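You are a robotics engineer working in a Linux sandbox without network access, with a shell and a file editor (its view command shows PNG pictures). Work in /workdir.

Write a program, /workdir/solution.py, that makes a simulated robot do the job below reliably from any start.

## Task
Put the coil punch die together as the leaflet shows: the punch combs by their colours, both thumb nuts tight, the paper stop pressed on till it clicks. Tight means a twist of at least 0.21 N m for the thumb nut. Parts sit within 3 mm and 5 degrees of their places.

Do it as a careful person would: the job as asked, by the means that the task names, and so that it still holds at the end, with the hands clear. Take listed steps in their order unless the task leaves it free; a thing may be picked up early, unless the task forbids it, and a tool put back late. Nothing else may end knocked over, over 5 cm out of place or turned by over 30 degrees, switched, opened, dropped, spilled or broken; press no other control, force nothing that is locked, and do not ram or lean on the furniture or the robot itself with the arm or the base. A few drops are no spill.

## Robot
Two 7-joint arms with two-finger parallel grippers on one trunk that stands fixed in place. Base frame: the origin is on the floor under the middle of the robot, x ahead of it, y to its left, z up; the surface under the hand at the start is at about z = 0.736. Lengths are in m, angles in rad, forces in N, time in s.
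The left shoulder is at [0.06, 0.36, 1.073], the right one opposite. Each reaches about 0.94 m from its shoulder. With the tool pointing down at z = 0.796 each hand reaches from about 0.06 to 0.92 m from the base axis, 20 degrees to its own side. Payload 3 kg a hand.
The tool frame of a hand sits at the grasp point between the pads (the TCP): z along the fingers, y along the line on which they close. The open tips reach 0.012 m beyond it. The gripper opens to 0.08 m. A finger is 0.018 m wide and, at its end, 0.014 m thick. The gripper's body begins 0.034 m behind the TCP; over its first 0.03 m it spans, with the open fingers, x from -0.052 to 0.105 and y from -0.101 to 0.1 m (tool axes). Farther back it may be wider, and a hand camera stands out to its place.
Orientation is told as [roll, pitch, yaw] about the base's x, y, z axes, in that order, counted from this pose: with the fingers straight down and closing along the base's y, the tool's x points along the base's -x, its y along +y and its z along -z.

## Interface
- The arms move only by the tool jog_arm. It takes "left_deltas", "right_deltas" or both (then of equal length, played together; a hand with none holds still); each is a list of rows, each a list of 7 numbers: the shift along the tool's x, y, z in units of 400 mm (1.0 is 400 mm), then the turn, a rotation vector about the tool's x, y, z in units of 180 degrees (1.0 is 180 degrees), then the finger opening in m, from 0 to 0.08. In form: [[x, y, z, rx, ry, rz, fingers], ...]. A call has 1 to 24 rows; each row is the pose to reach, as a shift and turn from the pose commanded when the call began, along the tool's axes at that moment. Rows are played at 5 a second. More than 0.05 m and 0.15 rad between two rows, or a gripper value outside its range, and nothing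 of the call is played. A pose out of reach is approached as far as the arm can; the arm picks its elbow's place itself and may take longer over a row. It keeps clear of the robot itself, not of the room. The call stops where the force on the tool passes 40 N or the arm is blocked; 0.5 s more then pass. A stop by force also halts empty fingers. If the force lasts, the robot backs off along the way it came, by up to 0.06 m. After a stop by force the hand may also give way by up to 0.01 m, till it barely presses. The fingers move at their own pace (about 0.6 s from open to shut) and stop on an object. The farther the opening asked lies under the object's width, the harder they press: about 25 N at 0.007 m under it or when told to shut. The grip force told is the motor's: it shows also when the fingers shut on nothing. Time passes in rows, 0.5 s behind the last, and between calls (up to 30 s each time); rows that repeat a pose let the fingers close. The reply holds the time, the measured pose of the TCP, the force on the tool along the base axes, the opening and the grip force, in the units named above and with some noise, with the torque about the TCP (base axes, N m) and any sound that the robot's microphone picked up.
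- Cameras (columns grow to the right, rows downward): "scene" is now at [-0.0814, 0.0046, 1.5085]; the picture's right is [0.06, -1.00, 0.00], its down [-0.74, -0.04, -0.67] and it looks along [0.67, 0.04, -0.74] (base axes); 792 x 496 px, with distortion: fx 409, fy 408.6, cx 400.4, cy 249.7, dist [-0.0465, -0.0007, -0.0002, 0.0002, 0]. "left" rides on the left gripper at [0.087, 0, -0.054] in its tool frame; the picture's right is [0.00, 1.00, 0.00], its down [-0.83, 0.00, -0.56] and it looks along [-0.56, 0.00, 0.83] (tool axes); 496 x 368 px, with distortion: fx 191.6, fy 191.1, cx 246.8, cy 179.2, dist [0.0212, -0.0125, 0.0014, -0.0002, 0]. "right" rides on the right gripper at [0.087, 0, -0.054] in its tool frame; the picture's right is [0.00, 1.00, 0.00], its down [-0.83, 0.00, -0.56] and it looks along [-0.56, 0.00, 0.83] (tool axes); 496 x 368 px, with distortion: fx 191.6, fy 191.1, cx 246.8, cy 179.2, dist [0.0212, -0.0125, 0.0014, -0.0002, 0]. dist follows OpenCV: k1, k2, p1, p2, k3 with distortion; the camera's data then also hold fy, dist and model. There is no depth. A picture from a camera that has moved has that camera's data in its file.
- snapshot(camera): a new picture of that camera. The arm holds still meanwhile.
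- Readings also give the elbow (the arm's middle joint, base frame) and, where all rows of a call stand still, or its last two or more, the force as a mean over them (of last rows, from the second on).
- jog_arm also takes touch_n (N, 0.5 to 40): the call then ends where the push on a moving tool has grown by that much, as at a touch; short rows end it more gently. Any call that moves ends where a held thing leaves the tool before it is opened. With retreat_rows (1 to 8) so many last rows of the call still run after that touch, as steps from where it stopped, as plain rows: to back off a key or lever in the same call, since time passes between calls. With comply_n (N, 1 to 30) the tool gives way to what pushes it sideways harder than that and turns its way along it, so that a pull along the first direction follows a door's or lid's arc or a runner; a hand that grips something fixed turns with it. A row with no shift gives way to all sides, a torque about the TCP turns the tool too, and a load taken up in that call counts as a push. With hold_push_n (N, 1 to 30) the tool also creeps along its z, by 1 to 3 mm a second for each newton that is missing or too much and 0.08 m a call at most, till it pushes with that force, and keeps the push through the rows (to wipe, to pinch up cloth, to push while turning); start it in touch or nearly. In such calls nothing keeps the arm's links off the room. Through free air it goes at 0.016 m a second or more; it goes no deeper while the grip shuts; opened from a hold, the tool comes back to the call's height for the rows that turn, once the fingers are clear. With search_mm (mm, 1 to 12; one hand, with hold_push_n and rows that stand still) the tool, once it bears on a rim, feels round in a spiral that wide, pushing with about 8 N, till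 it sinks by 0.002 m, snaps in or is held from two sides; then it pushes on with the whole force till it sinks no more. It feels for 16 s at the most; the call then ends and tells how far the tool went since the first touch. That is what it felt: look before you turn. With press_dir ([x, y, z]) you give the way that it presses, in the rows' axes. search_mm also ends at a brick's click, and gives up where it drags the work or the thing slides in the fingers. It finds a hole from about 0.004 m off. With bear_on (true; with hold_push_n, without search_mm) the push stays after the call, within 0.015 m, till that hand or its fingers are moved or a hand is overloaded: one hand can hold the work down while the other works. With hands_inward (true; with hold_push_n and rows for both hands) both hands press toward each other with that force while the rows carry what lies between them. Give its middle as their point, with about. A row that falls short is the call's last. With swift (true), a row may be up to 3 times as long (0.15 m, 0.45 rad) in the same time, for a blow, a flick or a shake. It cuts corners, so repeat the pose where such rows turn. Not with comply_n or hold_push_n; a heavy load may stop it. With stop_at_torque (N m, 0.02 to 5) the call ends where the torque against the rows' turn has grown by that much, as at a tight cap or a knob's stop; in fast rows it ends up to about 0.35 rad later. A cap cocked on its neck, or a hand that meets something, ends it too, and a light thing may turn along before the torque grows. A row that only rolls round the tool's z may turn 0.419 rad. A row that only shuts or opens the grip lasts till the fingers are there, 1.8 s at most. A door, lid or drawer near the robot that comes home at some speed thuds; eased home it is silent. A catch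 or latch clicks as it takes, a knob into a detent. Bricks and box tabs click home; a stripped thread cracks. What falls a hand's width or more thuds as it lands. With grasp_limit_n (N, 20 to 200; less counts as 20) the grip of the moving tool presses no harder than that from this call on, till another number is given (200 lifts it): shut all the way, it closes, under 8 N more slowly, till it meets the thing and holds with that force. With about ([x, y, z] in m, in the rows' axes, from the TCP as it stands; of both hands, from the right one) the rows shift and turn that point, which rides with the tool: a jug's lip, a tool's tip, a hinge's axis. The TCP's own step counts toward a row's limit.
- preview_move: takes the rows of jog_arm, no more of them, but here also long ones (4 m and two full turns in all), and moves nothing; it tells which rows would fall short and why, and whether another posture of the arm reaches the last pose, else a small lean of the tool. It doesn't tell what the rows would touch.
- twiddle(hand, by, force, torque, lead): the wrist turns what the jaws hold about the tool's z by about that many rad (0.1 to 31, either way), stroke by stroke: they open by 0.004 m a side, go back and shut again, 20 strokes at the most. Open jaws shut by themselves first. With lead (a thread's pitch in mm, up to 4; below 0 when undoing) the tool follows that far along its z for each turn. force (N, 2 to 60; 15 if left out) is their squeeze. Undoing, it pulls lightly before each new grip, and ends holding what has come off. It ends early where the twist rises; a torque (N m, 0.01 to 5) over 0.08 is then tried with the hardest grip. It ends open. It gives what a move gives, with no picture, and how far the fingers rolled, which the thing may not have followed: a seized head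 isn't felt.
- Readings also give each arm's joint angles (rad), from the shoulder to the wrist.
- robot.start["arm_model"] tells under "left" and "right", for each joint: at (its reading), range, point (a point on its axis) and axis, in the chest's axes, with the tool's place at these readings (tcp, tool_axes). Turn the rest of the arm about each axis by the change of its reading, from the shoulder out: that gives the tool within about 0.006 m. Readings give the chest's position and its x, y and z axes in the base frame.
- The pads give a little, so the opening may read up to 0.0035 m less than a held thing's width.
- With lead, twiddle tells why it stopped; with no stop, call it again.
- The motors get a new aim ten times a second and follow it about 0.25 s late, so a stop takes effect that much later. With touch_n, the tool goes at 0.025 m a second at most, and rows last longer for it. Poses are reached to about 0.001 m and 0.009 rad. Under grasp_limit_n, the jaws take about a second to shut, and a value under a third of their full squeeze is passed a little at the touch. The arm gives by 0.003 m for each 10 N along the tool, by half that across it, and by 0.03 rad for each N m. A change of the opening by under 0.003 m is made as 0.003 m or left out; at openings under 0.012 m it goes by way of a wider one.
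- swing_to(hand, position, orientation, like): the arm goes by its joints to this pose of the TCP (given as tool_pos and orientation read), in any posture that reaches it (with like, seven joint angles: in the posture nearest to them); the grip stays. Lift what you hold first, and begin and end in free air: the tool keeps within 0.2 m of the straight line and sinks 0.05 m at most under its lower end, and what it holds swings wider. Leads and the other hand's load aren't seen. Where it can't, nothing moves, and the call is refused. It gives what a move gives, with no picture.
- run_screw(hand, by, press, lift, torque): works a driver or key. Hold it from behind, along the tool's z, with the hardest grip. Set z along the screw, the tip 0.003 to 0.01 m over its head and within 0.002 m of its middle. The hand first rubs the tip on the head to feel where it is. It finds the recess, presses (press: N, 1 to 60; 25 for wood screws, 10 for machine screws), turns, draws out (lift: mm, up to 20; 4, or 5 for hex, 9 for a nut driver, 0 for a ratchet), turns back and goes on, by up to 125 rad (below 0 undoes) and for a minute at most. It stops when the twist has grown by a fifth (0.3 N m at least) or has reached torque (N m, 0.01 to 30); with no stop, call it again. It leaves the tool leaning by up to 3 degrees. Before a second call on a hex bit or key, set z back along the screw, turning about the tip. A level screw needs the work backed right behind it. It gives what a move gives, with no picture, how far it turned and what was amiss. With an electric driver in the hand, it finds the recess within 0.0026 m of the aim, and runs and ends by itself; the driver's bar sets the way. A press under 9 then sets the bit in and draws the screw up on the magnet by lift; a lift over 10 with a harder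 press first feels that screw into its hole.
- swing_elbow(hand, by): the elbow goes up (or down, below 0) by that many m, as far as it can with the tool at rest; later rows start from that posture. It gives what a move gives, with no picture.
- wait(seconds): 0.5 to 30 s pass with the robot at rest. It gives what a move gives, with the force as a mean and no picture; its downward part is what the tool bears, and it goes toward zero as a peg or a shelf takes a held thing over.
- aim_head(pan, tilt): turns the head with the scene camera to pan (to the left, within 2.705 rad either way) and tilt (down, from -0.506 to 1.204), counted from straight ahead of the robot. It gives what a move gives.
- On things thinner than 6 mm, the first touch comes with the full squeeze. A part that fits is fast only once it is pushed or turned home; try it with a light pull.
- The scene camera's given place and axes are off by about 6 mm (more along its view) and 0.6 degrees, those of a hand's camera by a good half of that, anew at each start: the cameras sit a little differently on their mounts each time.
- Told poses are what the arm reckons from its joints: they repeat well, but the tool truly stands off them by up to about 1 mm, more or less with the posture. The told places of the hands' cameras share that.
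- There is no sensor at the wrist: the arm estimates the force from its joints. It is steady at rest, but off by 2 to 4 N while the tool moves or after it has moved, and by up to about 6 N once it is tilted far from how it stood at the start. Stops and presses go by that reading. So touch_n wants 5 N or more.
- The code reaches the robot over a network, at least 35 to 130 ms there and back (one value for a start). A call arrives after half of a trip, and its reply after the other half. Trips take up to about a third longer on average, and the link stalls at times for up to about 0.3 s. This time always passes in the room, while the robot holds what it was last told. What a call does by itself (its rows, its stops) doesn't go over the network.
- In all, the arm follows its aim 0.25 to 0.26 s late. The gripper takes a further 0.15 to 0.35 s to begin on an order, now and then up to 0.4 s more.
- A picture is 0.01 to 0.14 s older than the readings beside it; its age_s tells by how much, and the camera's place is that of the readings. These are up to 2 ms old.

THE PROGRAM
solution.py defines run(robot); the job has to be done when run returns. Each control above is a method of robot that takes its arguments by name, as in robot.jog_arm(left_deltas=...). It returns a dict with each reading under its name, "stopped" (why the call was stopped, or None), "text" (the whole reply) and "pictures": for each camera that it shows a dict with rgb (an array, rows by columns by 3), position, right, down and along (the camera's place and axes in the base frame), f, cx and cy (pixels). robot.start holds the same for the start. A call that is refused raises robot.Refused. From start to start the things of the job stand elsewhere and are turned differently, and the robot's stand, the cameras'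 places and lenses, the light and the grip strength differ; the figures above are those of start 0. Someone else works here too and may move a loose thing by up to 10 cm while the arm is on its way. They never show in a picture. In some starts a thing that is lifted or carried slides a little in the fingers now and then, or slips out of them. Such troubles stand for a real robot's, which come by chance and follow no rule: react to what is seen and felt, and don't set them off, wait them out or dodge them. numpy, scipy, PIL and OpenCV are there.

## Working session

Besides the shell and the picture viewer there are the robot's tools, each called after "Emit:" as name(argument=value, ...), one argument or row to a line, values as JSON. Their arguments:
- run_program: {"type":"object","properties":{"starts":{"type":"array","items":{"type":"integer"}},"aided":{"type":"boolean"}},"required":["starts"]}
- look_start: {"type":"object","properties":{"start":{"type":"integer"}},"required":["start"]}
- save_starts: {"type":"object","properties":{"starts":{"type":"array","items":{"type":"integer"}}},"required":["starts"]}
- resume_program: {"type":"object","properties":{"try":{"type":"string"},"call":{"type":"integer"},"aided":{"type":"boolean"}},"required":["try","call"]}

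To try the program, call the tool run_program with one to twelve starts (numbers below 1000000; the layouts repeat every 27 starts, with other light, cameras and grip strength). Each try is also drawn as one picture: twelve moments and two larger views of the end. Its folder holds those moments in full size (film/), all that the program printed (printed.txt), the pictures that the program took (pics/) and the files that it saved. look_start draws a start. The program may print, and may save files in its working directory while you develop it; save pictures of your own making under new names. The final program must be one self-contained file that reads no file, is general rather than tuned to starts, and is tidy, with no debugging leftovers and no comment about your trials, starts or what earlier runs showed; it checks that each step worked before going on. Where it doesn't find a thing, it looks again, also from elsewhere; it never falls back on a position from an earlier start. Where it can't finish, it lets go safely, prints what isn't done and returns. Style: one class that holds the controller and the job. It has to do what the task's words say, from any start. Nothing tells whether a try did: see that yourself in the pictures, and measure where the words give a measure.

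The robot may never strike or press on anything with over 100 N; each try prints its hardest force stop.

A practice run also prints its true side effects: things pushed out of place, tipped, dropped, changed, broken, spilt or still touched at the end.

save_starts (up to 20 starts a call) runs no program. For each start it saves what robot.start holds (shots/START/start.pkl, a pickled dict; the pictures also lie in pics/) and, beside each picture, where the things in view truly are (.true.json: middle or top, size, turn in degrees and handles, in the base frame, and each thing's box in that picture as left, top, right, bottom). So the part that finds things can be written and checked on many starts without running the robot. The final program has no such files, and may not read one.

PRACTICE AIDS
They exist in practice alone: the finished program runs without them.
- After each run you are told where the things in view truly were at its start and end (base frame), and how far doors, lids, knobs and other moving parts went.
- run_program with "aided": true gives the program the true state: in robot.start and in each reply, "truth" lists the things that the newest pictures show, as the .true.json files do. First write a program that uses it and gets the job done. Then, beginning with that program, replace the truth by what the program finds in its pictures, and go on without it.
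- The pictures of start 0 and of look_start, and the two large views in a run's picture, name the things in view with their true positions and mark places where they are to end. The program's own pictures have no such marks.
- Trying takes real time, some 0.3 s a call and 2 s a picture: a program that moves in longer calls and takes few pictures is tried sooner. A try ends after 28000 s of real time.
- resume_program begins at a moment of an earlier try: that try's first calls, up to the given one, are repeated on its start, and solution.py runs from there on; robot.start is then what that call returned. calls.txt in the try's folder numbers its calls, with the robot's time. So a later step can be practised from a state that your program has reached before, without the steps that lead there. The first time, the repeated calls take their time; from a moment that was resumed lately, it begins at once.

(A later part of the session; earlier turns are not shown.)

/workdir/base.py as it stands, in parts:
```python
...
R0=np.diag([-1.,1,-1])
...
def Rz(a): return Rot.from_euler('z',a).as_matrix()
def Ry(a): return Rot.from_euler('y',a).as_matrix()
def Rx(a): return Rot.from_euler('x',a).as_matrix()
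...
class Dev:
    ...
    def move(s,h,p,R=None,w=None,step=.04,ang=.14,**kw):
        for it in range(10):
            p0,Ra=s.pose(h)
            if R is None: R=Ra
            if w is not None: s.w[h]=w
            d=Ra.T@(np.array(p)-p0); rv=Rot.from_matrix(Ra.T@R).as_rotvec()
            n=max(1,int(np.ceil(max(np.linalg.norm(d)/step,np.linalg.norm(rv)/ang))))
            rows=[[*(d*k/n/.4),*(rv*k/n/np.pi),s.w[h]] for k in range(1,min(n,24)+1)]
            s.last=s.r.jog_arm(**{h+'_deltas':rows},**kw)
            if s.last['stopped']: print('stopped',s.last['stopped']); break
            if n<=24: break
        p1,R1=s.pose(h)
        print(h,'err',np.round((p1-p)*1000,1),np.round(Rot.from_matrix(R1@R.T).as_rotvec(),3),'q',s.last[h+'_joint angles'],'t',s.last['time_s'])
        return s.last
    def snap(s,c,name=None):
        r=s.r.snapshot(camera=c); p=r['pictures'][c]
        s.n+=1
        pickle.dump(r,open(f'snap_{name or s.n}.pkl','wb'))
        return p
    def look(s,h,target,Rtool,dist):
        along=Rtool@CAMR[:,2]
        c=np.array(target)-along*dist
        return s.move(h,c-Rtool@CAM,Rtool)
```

View /workdir/tmp/l0.png

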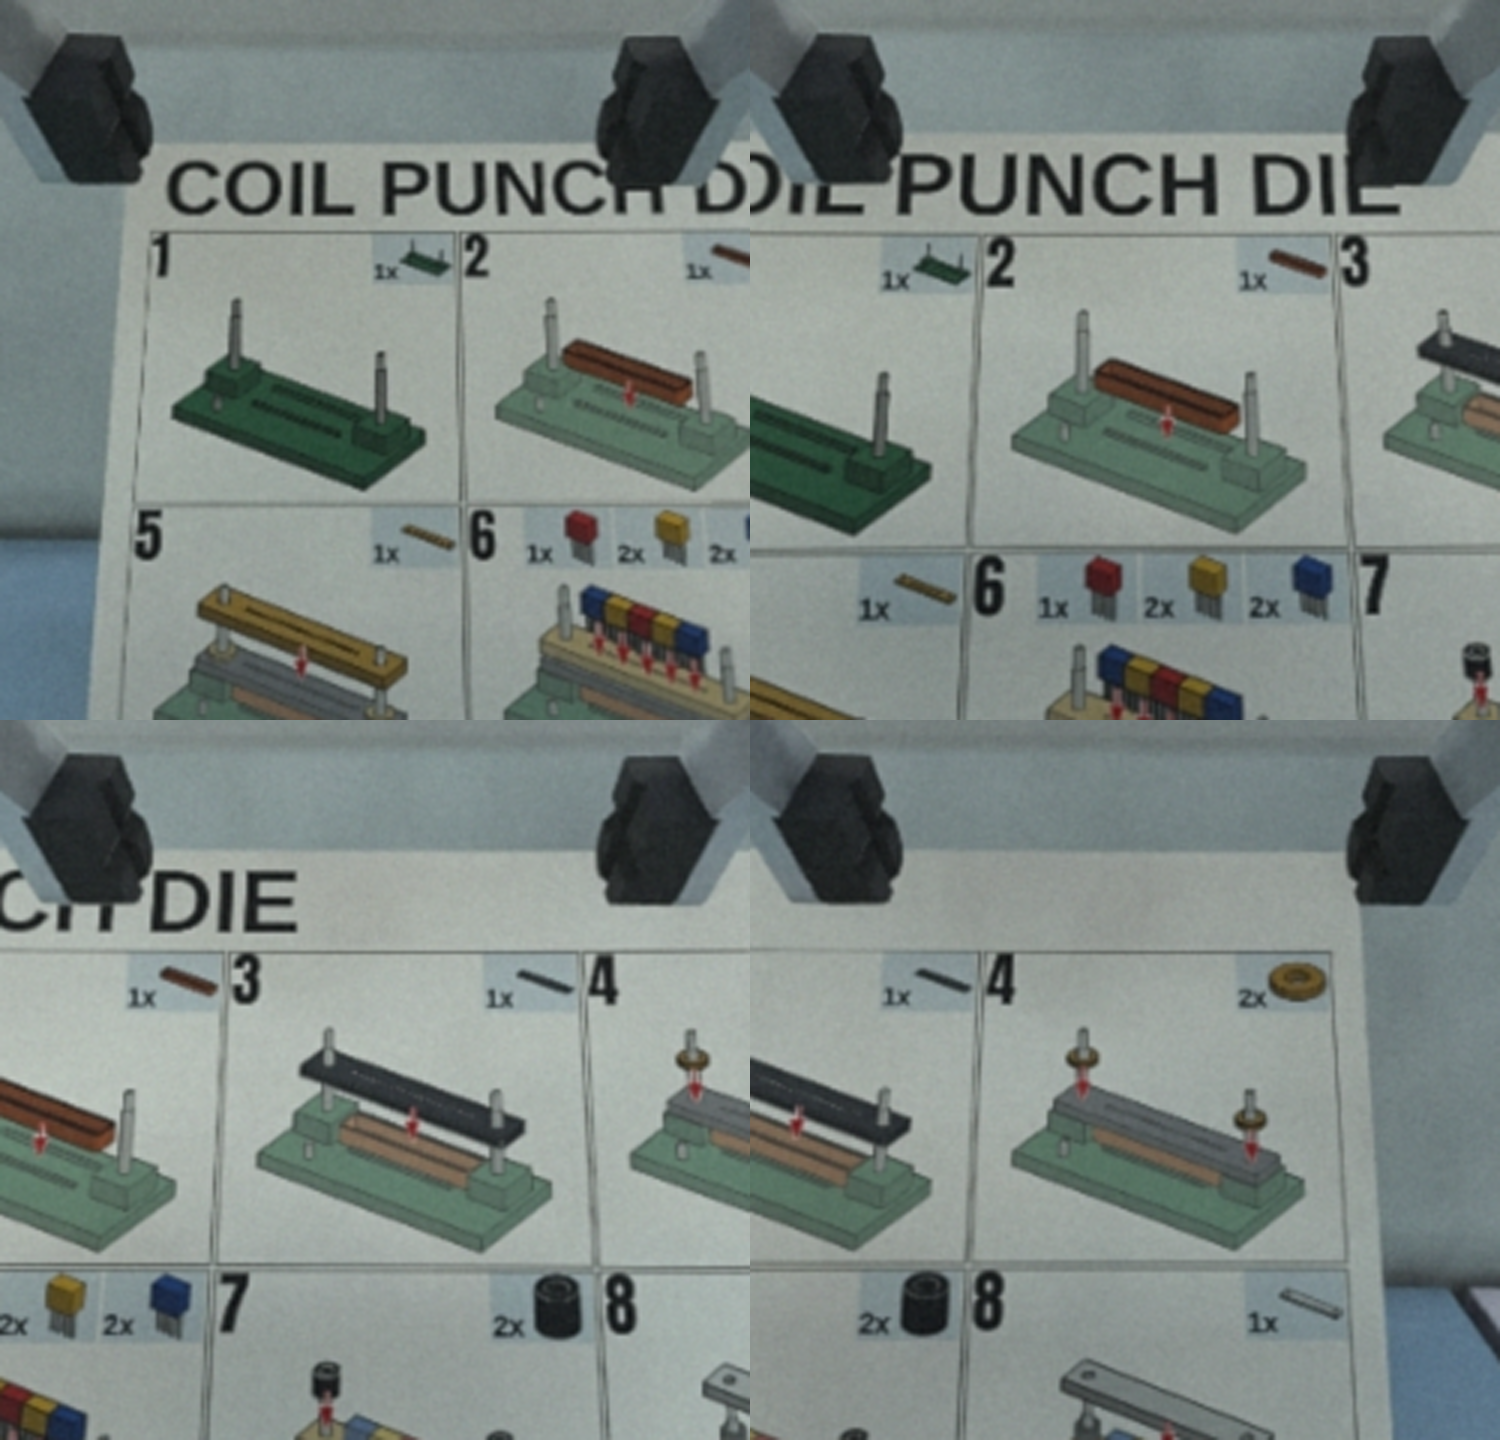

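View /workdir/tmp/l1.png

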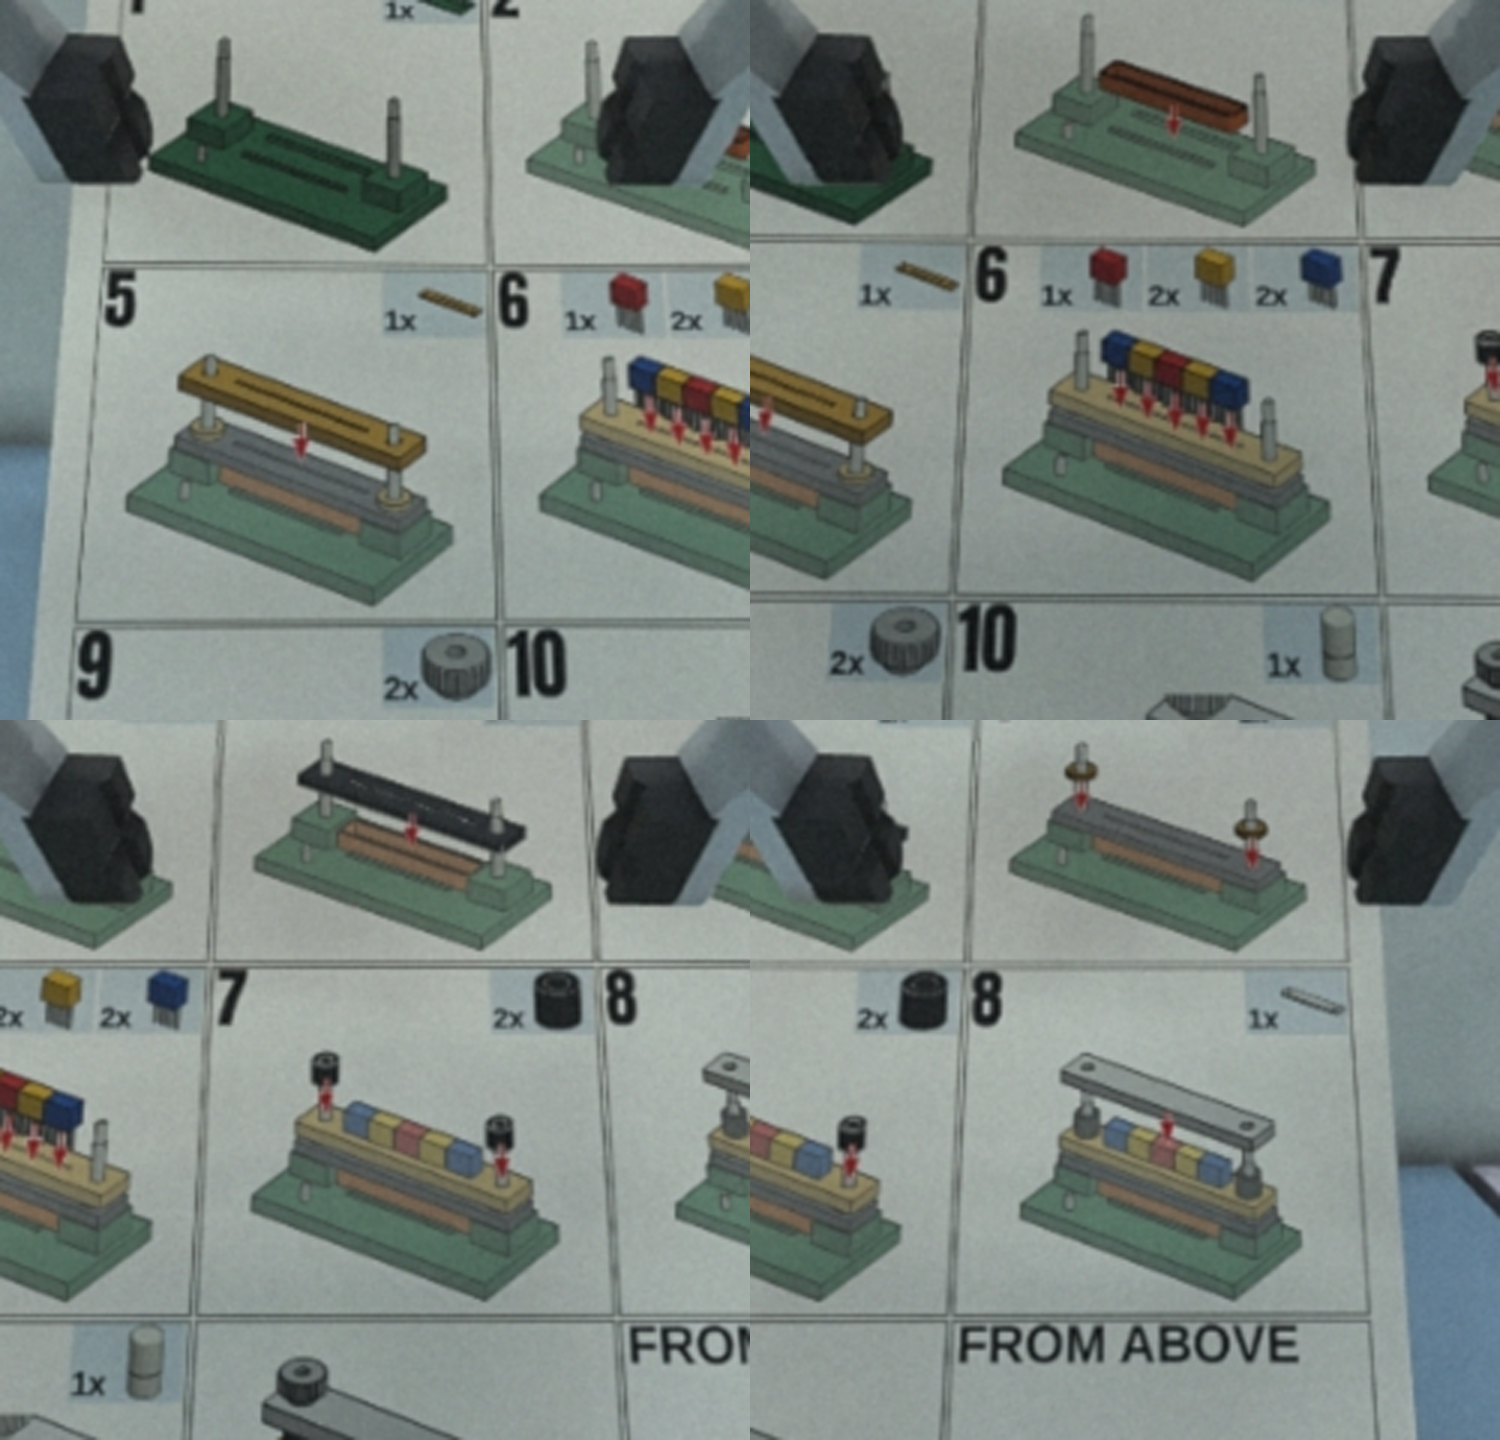

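View /workdir/tmp/l2.png

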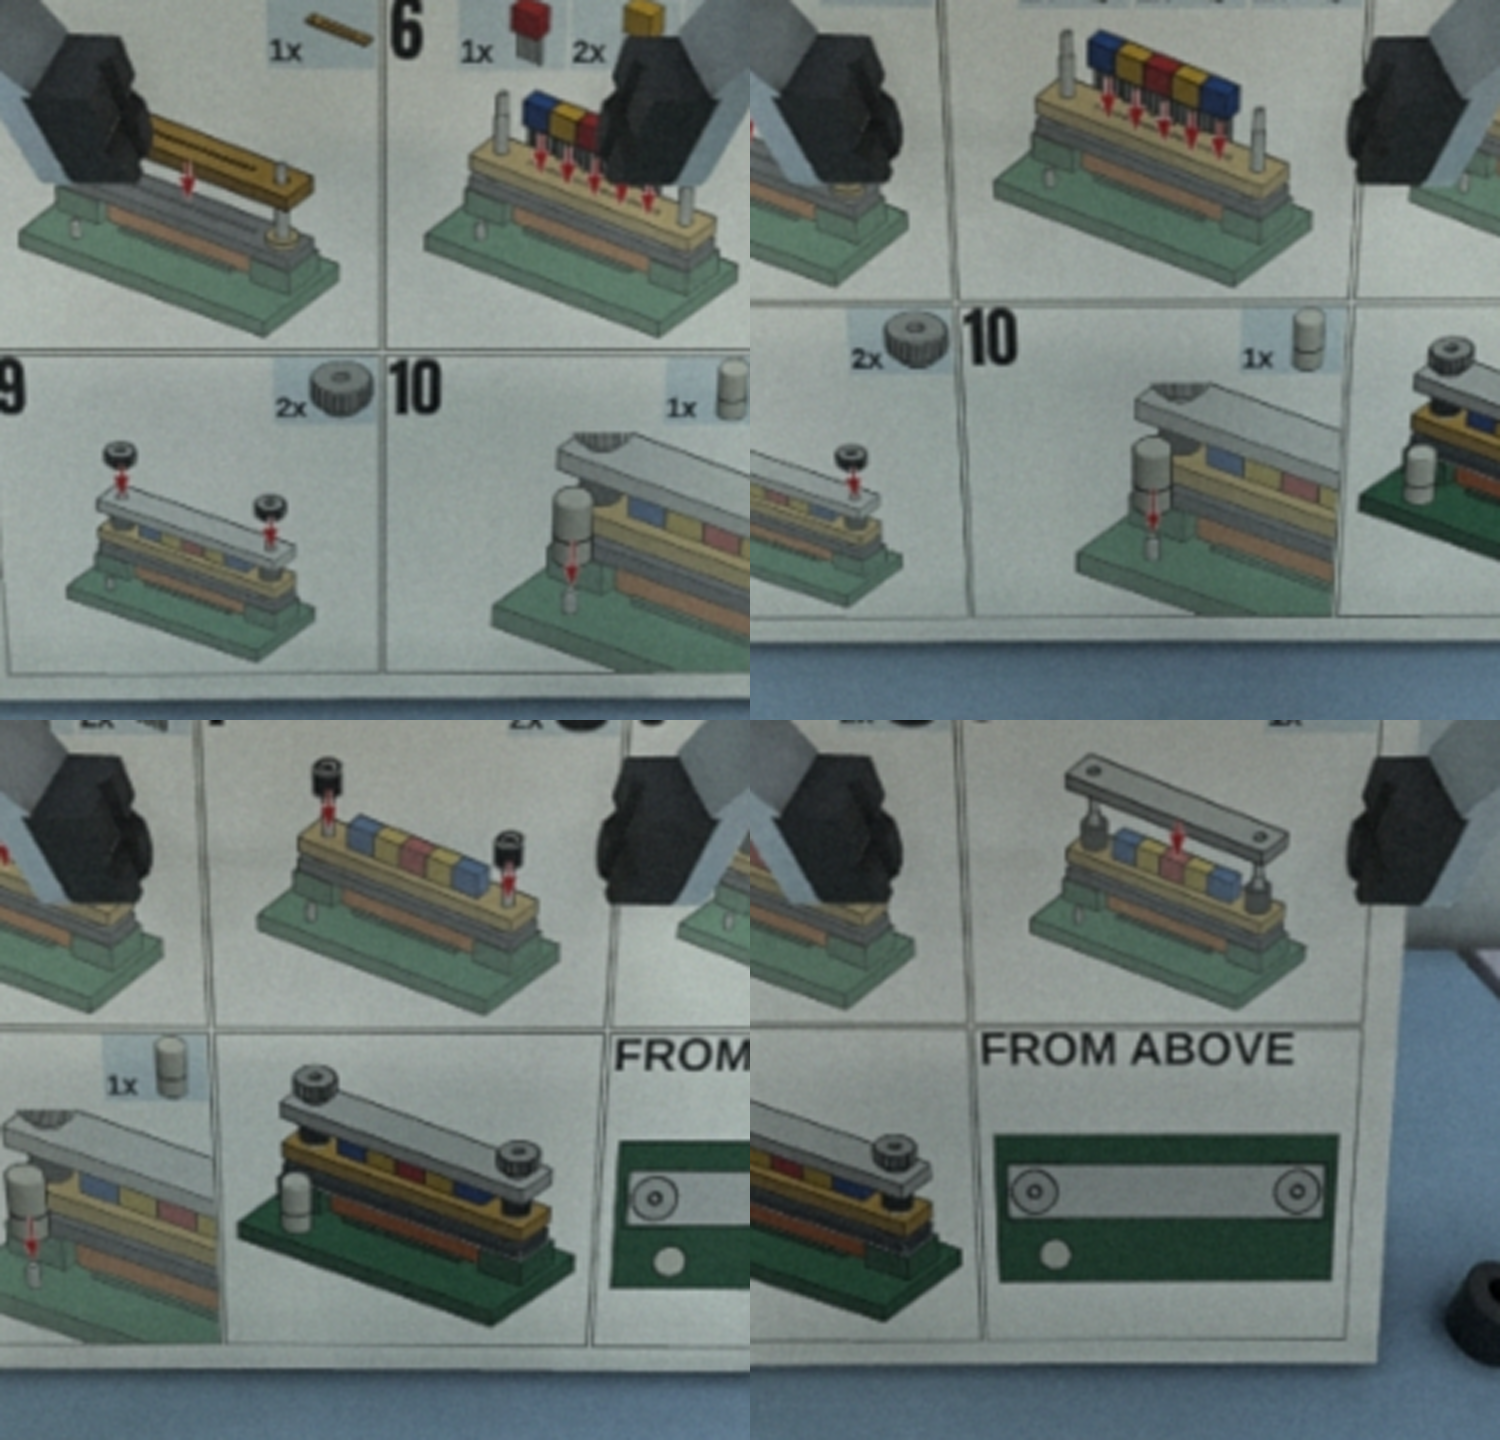

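```bash
cd /workdir; cat > solution.py <<'E'
import sys; sys.path.insert(0,'/workdir')
from base import *
def run(robot):
    d=Dev(robot)
    def T(yaw,p=0): return Rz(yaw)@Ry(p)@R0
    d.move('left',[.5,.45,1.1])
    d.look('right',[.58,-.24,.746],T(0,.59),.25); d.snap('right','top')
    for n,t in dict(blue=[.635,-.165,.754],yel=[.6,-.3,.754],nut=[.53,-.275,.755],ring=[.55,-.18,.75],stop=[.43,-.34,.745],holder=[.665,-.22,.765]).items():
        d.look('right',t,T(0,.35),.135); d.snap('right',n)
        d.look('right',t,T(0,-.2),.16); d.snap('right',n+'2')
    d.move('right',[.55,-.25,.95],T(0))
    d.look('right',[.555,-.02,.80],T(1.57,-.3),.16); d.snap('right','pil1')
    d.look('right',[.64,-.02,.78],T(1.57,-.3),.2); d.snap('right','shoe1')
    d.move('right',[.6,-.1,.98],T(1.57))
    d.look('right',[.64,-.02,.75],T(1.57,.59),.24); d.snap('right','shoe2')
    d.look('right',[.555,-.02,.84],T(1.57,.2),.125); d.snap('right','pil2')
    d.move('right',[.5,-.4,1.1],R0)
    d.look('left',[.565,.336,.768],T(0,.59),.15); d.snap('left','die')
    d.look('left',[.489,.344,.75],T(0,.59),.15); d.snap('left','guide')
    d.look('left',[.489,.344,.75],T(0,0),.16); d.snap('left','guide2')
    d.move('left',[.6,.3,.95],T(0))
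    d.look('left',[.68,.14,.75],T(-1.57,.3),.17); d.snap('left','top')
    d.move('left',[.5,.45,1.1],R0)
    d.snap('scene','scene')
E
sed -i "s/print(h,'err'/if np.linalg.norm(p1-p)>.004: print(h,'err'/" base.py
```

```text
(no output)
```

Emit:
run_program(
  starts=[0],
)

```text
start 0: the program ran to its end; ended at 53 s after 49 calls; force stops 0; side effects: none; picture: runs/006_start0/film.png
truly, at the start (base frame, m): die shoe middle [0.639, -0.027, 0.792], turned -2.0 degrees; chip pan middle [0.654, 0.091, 0.745], turned -29.0 degrees; die plate middle [0.565, 0.336, 0.763], turned -96.0 degrees; guide plate middle [0.489, 0.344, 0.747], turned -84.0 degrees; top bar middle [0.702, 0.175, 0.742], turned 168.0 degrees; punch comb middle [0.635, -0.146, 0.754], turned -36.0 degrees; punch comb middle [0.665, -0.241, 0.772], turned -96.0 degrees; punch comb middle [0.584, -0.342, 0.755], turned 29.0 degrees; punch comb middle [0.61, -0.279, 0.754], turned -175.0 degrees; punch comb middle [0.635, -0.184, 0.754], turned 97.0 degrees; spacer ring middle [0.565, -0.135, 0.749], turned -84.0 degrees; pillar sleeve middle [0.506, -0.21, 0.756], turned 66.0 degrees; spacer ring middle [0.568, -0.212, 0.749], turned -96.0 degrees; pillar sleeve middle [0.792, -0.329, 0.746], turned 1.0 degrees; thumb nut middle [0.561, -0.259, 0.755], turned -78.0 degrees; thumb nut middle [0.495, -0.292, 0.755], turned -155.0 degrees
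truly, at the end (base frame, m): die shoe middle [0.639, -0.027, 0.792], turned -2.0 degrees; chip pan middle [0.654, 0.091, 0.745], turned -29.0 degrees; die plate middle [0.565, 0.336, 0.763], turned -96.0 degrees; guide plate middle [0.489, 0.344, 0.747], turned -84.0 degrees; top bar middle [0.702, 0.175, 0.742], turned 168.0 degrees; punch comb middle [0.635, -0.146, 0.754], turned -36.0 degrees; punch comb middle [0.665, -0.241, 0.772], turned -96.0 degrees; punch comb middle [0.584, -0.342, 0.755], turned 29.0 degrees; punch comb middle [0.61, -0.279, 0.754], turned -175.0 degrees; punch comb middle [0.635, -0.184, 0.754], turned 97.0 degrees; spacer ring middle [0.565, -0.135, 0.749], turned -84.0 degrees; pillar sleeve middle [0.506, -0.21, 0.756], turned 66.0 degrees; spacer ring middle [0.568, -0.212, 0.749], turned -96.0 degrees; pillar sleeve middle [0.792, -0.329, 0.746], turned 1.0 degrees; thumb nut middle [0.561, -0.259, 0.755], turned -78.0 degrees; thumb nut middle [0.495, -0.292, 0.755], turned -155.0 degrees
```

```bash
cd /workdir; cat > mont.py <<'E'
import sys,pickle,cv2,numpy as np
def mont(ims,cols,out,scale=1):
    ims=[cv2.resize(i,None,fx=scale,fy=scale,interpolation=cv2.INTER_CUBIC) if scale!=1 else i for i in ims]
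    h=max(i.shape[0] for i in ims); w=max(i.shape[1] for i in ims)
    ims=[np.pad(i,((0,h-i.shape[0]),(0,w-i.shape[1]),(0,0))) for i in ims]
    while len(ims)%cols: ims.append(np.zeros_like(ims[0]))
    cv2.imwrite(out,np.vstack([np.hstack(ims[i:i+cols]) for i in range(0,len(ims),cols)]))
def snap(run,n):
    r=pickle.load(open(f'/workdir/runs/{run}/snap_{n}.pkl','rb'))
    return list(r['pictures'].values())[0]
E
python3 -c "
from mont import *
g=lambda n:snap('006_start0',n)['rgb'][::-1,::-1,::-1][110:270,150:350]
mont([g(n) for n in 'blue blue2 yel yel2 nut nut2 ring ring2 stop stop2 holder holder2'.split()],3,'tmp/a.png',2.6)
g=lambda n:snap('006_start0',n)['rgb'][::-1,::-1,::-1][70:330,80:420]
mont([g(n) for n in 'pil1 shoe1 shoe2 pil2 die guide'.split()],2,'tmp/b.png',2.2)
"
```

```text
(no output)
```

View /workdir/tmp/a.png

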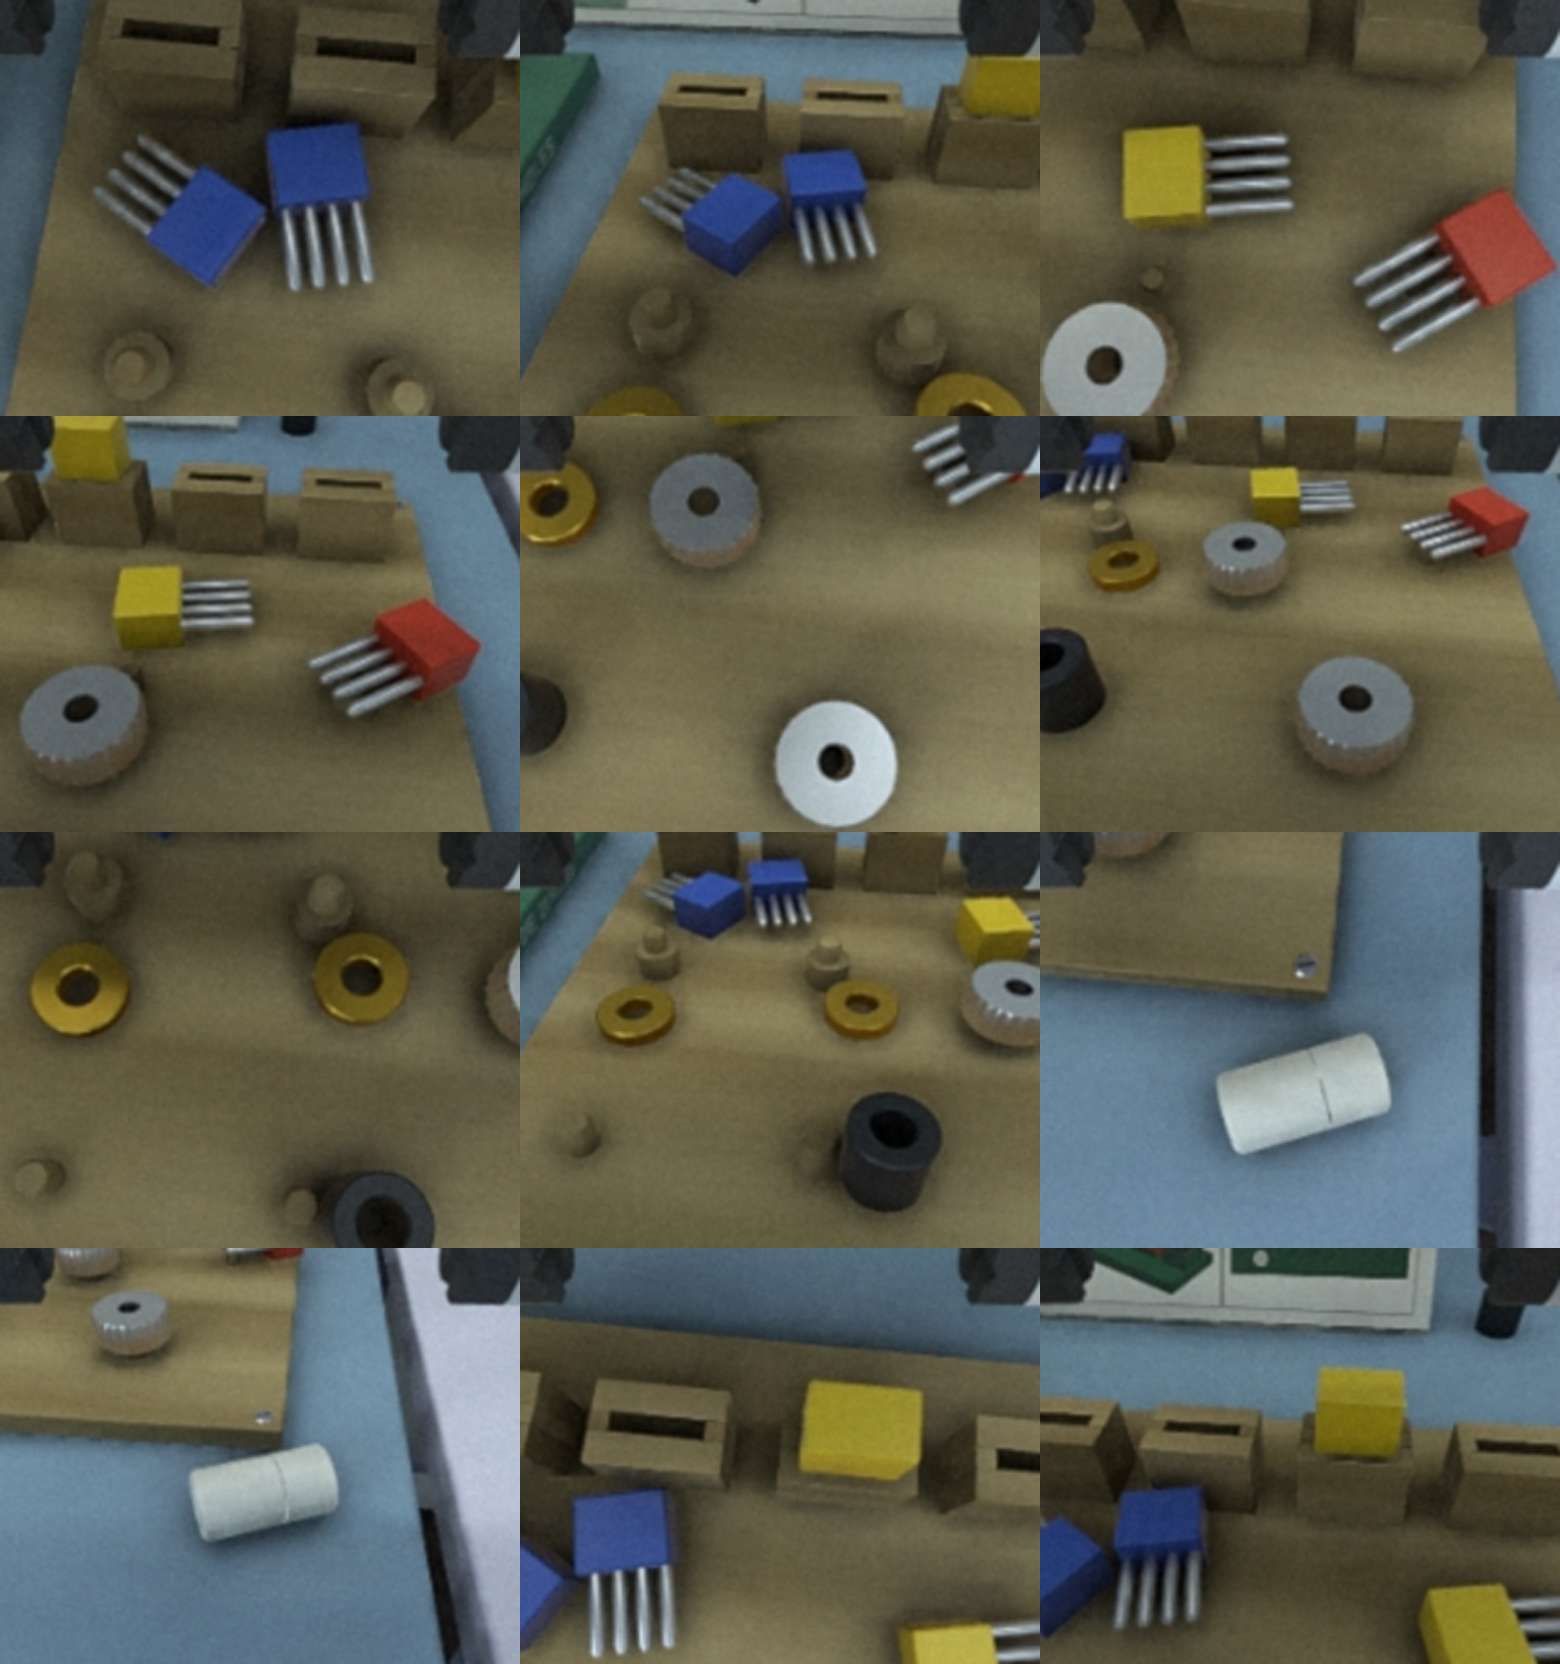

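View /workdir/tmp/b.png

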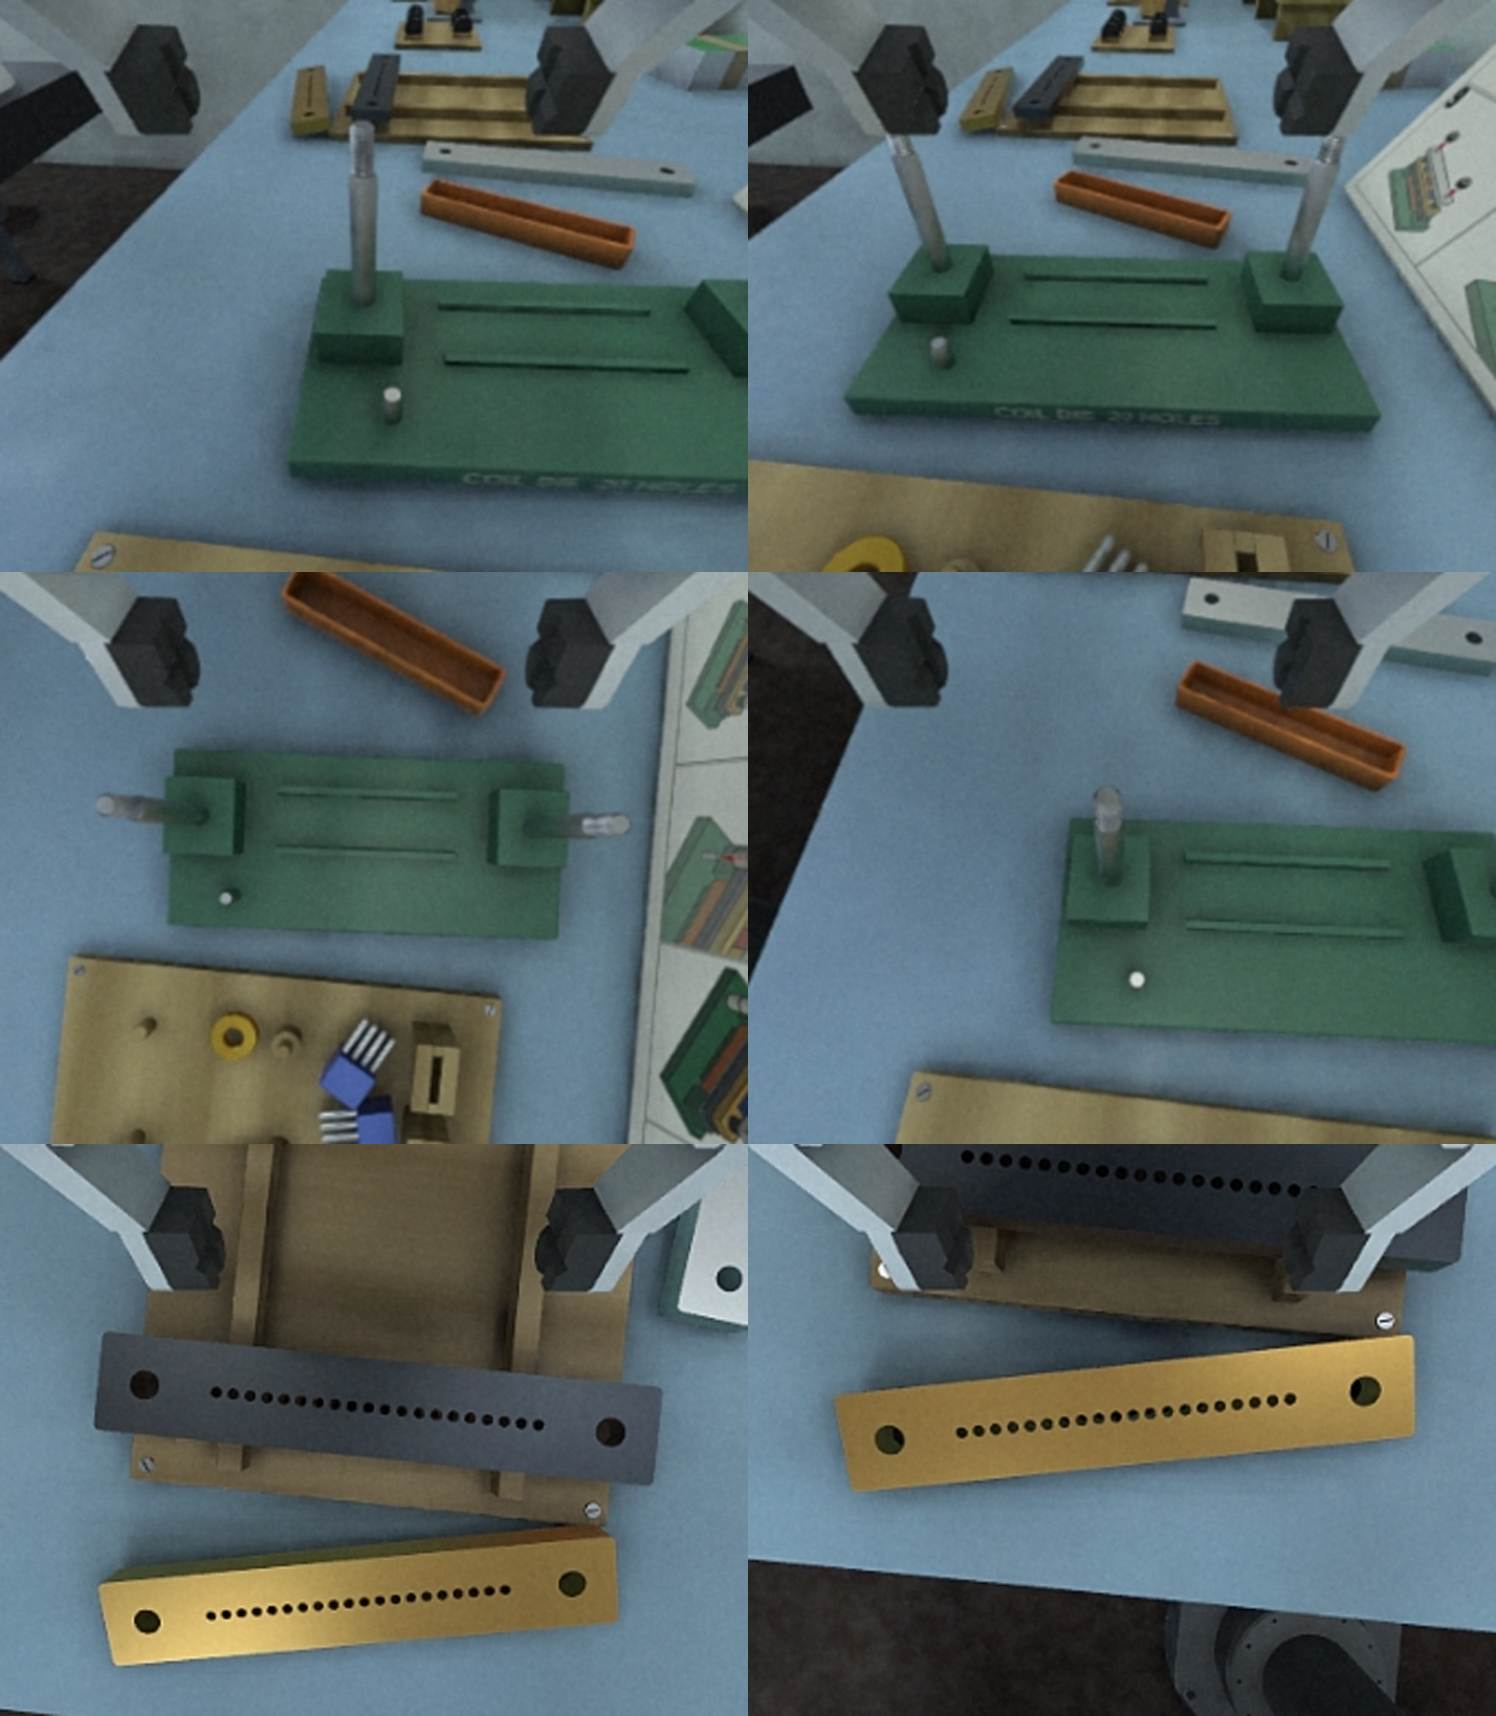

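```bash
cd /workdir; cat > solution.py <<'E'
import sys; sys.path.insert(0,'/workdir')
from base import *
def run(robot):
    d=Dev(robot)
    def T(yaw,p=0): return Rz(yaw)@Ry(p)@R0
    def F(h): 
        r=robot.wait(seconds=1); d.last=r
        print(h,r[h+'_tool_pos'],'F',r[h+'_ft_force'],'T',r[h+'_torque'],'w',r[h+'_width'],r[h+'_gripper_force'])
    d.move('left',[.5,.45,1.1])
    P=np.array([.55,-.05,1.05])
    d.move('right',P,T(0))
    d.look('left',P+[0,0,.02],T(-1.5708,-.977),.24)
    def S(n):
        d.snap('left',n); pickle.dump({k:v for k,v in d.last.items() if k!='pictures'},open(f'st_{n}.pkl','wb'))
    S('y0')
    d.move('right',P,T(1.5708)); S('y90')
    d.move('right',P,T(1.5708),w=.02); F('right');S('y90c')
    d.move('right',P,T(0),w=.02); S('y0c')
    d.move('right',P,T(-1.5708),w=.08); S('ym90')
    d.move('right',P+[0,0,-.1],T(0)); S('y0low')
    d.move('right',P,T(1.5708,-1.2)); S('under')
    # hands close
    d.move('left',[.55,.2,1.05],T(-1.5708,-.977))
    d.move('right',P,T(0),w=.024)
    RL=Rx(-1.2)@T(0)
    d.move('left',P+[0,.12,.04],RL,w=.03)
    d.move('right',P,T(1.5708,-1.2))
    for g in (.07,.04,.02,.0):
        d.move('left',P+[0,g,0],RL,touch_n=8); print(g); F('left')
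    d.snap('scene','close'); d.snap('left','closeL')
    d.move('left',P+[0,.15,0],RL)
    d.move('left',[.5,.45,1.1],R0)
    d.move('right',[.554,-.014,.95],T(1.5708),w=.05); F('right')
    d.move('right',[.554,-.014,.825],T(1.5708),touch_n=8); F('right')
    d.move('right',[.554,-.014,.825],w=0); F('right')
    d.move('right',[.554,-.014,.835],step=.005); F('right')
    d.move('right',[.554,-.014,.86],step=.005); F('right')
    d.snap('scene','lift');d.snap('right','liftR')
    d.move('right',[.47,.05,.86],T(1.0),step=.01,ang=.05); F('right')
    d.move('right',[.47,.05,.826],step=.005,touch_n=30); F('right')
    d.move('right',[.47,.05,.826],w=.05); F('right')
    d.move('right',[.47,.05,1.0])
    d.snap('scene','end')
E
```

```text
(no output)
```

Emit:
run_program(
  starts=[0],
)

```text
start 0: the program ran to its end; ended at 90 s after 53 calls; force stops 0; side effects: none; picture: runs/007_start0/film.png
truly, at the start (base frame, m): die shoe middle [0.639, -0.027, 0.792], turned -2.0 degrees; chip pan middle [0.654, 0.091, 0.745], turned -29.0 degrees; die plate middle [0.565, 0.336, 0.763], turned -96.0 degrees; guide plate middle [0.489, 0.344, 0.747], turned -84.0 degrees; top bar middle [0.702, 0.175, 0.742], turned 168.0 degrees; punch comb middle [0.635, -0.146, 0.754], turned -36.0 degrees; punch comb middle [0.665, -0.241, 0.772], turned -96.0 degrees; punch comb middle [0.584, -0.342, 0.755], turned 29.0 degrees; punch comb middle [0.61, -0.279, 0.754], turned -175.0 degrees; punch comb middle [0.635, -0.184, 0.754], turned 97.0 degrees; spacer ring middle [0.565, -0.135, 0.749], turned -84.0 degrees; pillar sleeve middle [0.506, -0.21, 0.756], turned 66.0 degrees; spacer ring middle [0.568, -0.212, 0.749], turned -96.0 degrees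; pillar sleeve middle [0.792, -0.329, 0.746], turned 1.0 degrees; thumb nut middle [0.561, -0.259, 0.755], turned -78.0 degrees; thumb nut middle [0.495, -0.292, 0.755], turned -155.0 degrees
truly, at the end (base frame, m): die shoe middle [0.637, -0.027, 0.792], turned -2.0 degrees; chip pan middle [0.654, 0.091, 0.745], turned -29.0 degrees; die plate middle [0.565, 0.336, 0.763], turned -96.0 degrees; guide plate middle [0.489, 0.344, 0.747], turned -84.0 degrees; top bar middle [0.702, 0.175, 0.742], turned 168.0 degrees; punch comb middle [0.635, -0.146, 0.754], turned -36.0 degrees; punch comb middle [0.665, -0.241, 0.772], turned -96.0 degrees; punch comb middle [0.584, -0.342, 0.755], turned 29.0 degrees; punch comb middle [0.61, -0.279, 0.754], turned -175.0 degrees; punch comb middle [0.635, -0.184, 0.754], turned 97.0 degrees; spacer ring middle [0.565, -0.135, 0.749], turned -84.0 degrees; pillar sleeve middle [0.506, -0.21, 0.756], turned 66.0 degrees; spacer ring middle [0.568, -0.212, 0.749], turned -96.0 degrees; pillar sleeve middle [0.792, -0.329, 0.746], turned 1.0 degrees; thumb nut middle [0.561, -0.259, 0.755], turned -78.0 degrees; thumb nut middle [0.495, -0.292, 0.755], turned -155.0 degrees
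right [0.5499, -0.05, 1.0493] F [0.8, -0.3, -2.7] T [0.01, 0.02, 0.13] w 0.0204 0.1
0.07
left [0.5503, 0.0199, 1.0511] F [-2.1, -1.7, -4.1] T [-0.26, 0.09, -0.08] w 0.03 0.0
0.04
left [0.5496, -0.0099, 1.0497] F [-0.8, -1.6, -3.2] T [-0.41, 0.21, -0.01] w 0.03 0.1
0.02
left [0.55, -0.0303, 1.0505] F [-2.4, -1.5, -3.8] T [-0.25, 0.13, 0.06] w 0.03 0.0
0.0
left [0.5503, -0.0497, 1.0494] F [-1.7, -2.0, -3.8] T [-0.29, 0.06, 0.01] w 0.03 0.0
right [0.5539, -0.0141, 0.9502] F [1.0, -1.2, -1.1] T [0.06, -0.1, -0.04] w 0.0502 0.1
right [0.5541, -0.0142, 0.8245] F [1.4, -1.2, -3.4] T [0.12, 0.09, 0.05] w 0.0502 0.1
right [0.554, -0.0132, 0.8256] F [3.3, 0.7, -2.5] T [0.11, 0.13, -0.02] w 0.0099 24.5
right err [-0.5 -1.3 -5.7] [-0.004  0.    -0.002] q [1.405, 0.745, -0.827, 1.97, 0.78, 0.784, -1.452] t 71.8
right [0.5535, -0.0154, 0.8308] F [-1.2, -2.8, -15.2] T [-0.06, -0.16, 0.02] w 0.0099 25.1
right err [0.  2.2 5.5] [ 0.005 -0.002 -0.   ] q [1.452, 0.691, -0.892, 1.972, 0.735, 0.836, -1.424] t 75.1
right [0.5549, -0.0137, 0.8636] F [2.5, -0.9, -2.6] T [0.03, 0.21, 0.15] w 0.0 19.7
stopped stopped in row 1 (right hand): the held thing left the tool; the commanded pose is now the measured one
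right err [ 84.9 -63.7   3.6] [-0.001  0.003  0.569] q [1.449, 0.695, -0.892, 1.97, 0.733, 0.84, -1.424] t 77.1
right [0.5549, -0.0137, 0.8636] F [2.4, -0.8, -2.5] T [0.03, 0.2, 0.14] w 0.0 19.5
right [0.47, 0.0502, 0.8263] F [3.8, -1.6, -3.9] T [0.08, 0.39, 0.14] w 0.0 20.0
right [0.47, 0.0503, 0.8259] F [1.0, -0.4, -4.0] T [-0.05, 0.07, 0.02] w 0.0504 0.1
```

```bash
cd /workdir; python3 -c "
from mont import *
g=lambda n:snap('007_start0',n)['rgb'][::-1,::-1,::-1][20:300,100:400]
mont([g(n) for n in 'y0 y90 y90c y0c ym90 under'.split()],3,'tmp/a.png',1.9)
"
```

```text
(no output)
```

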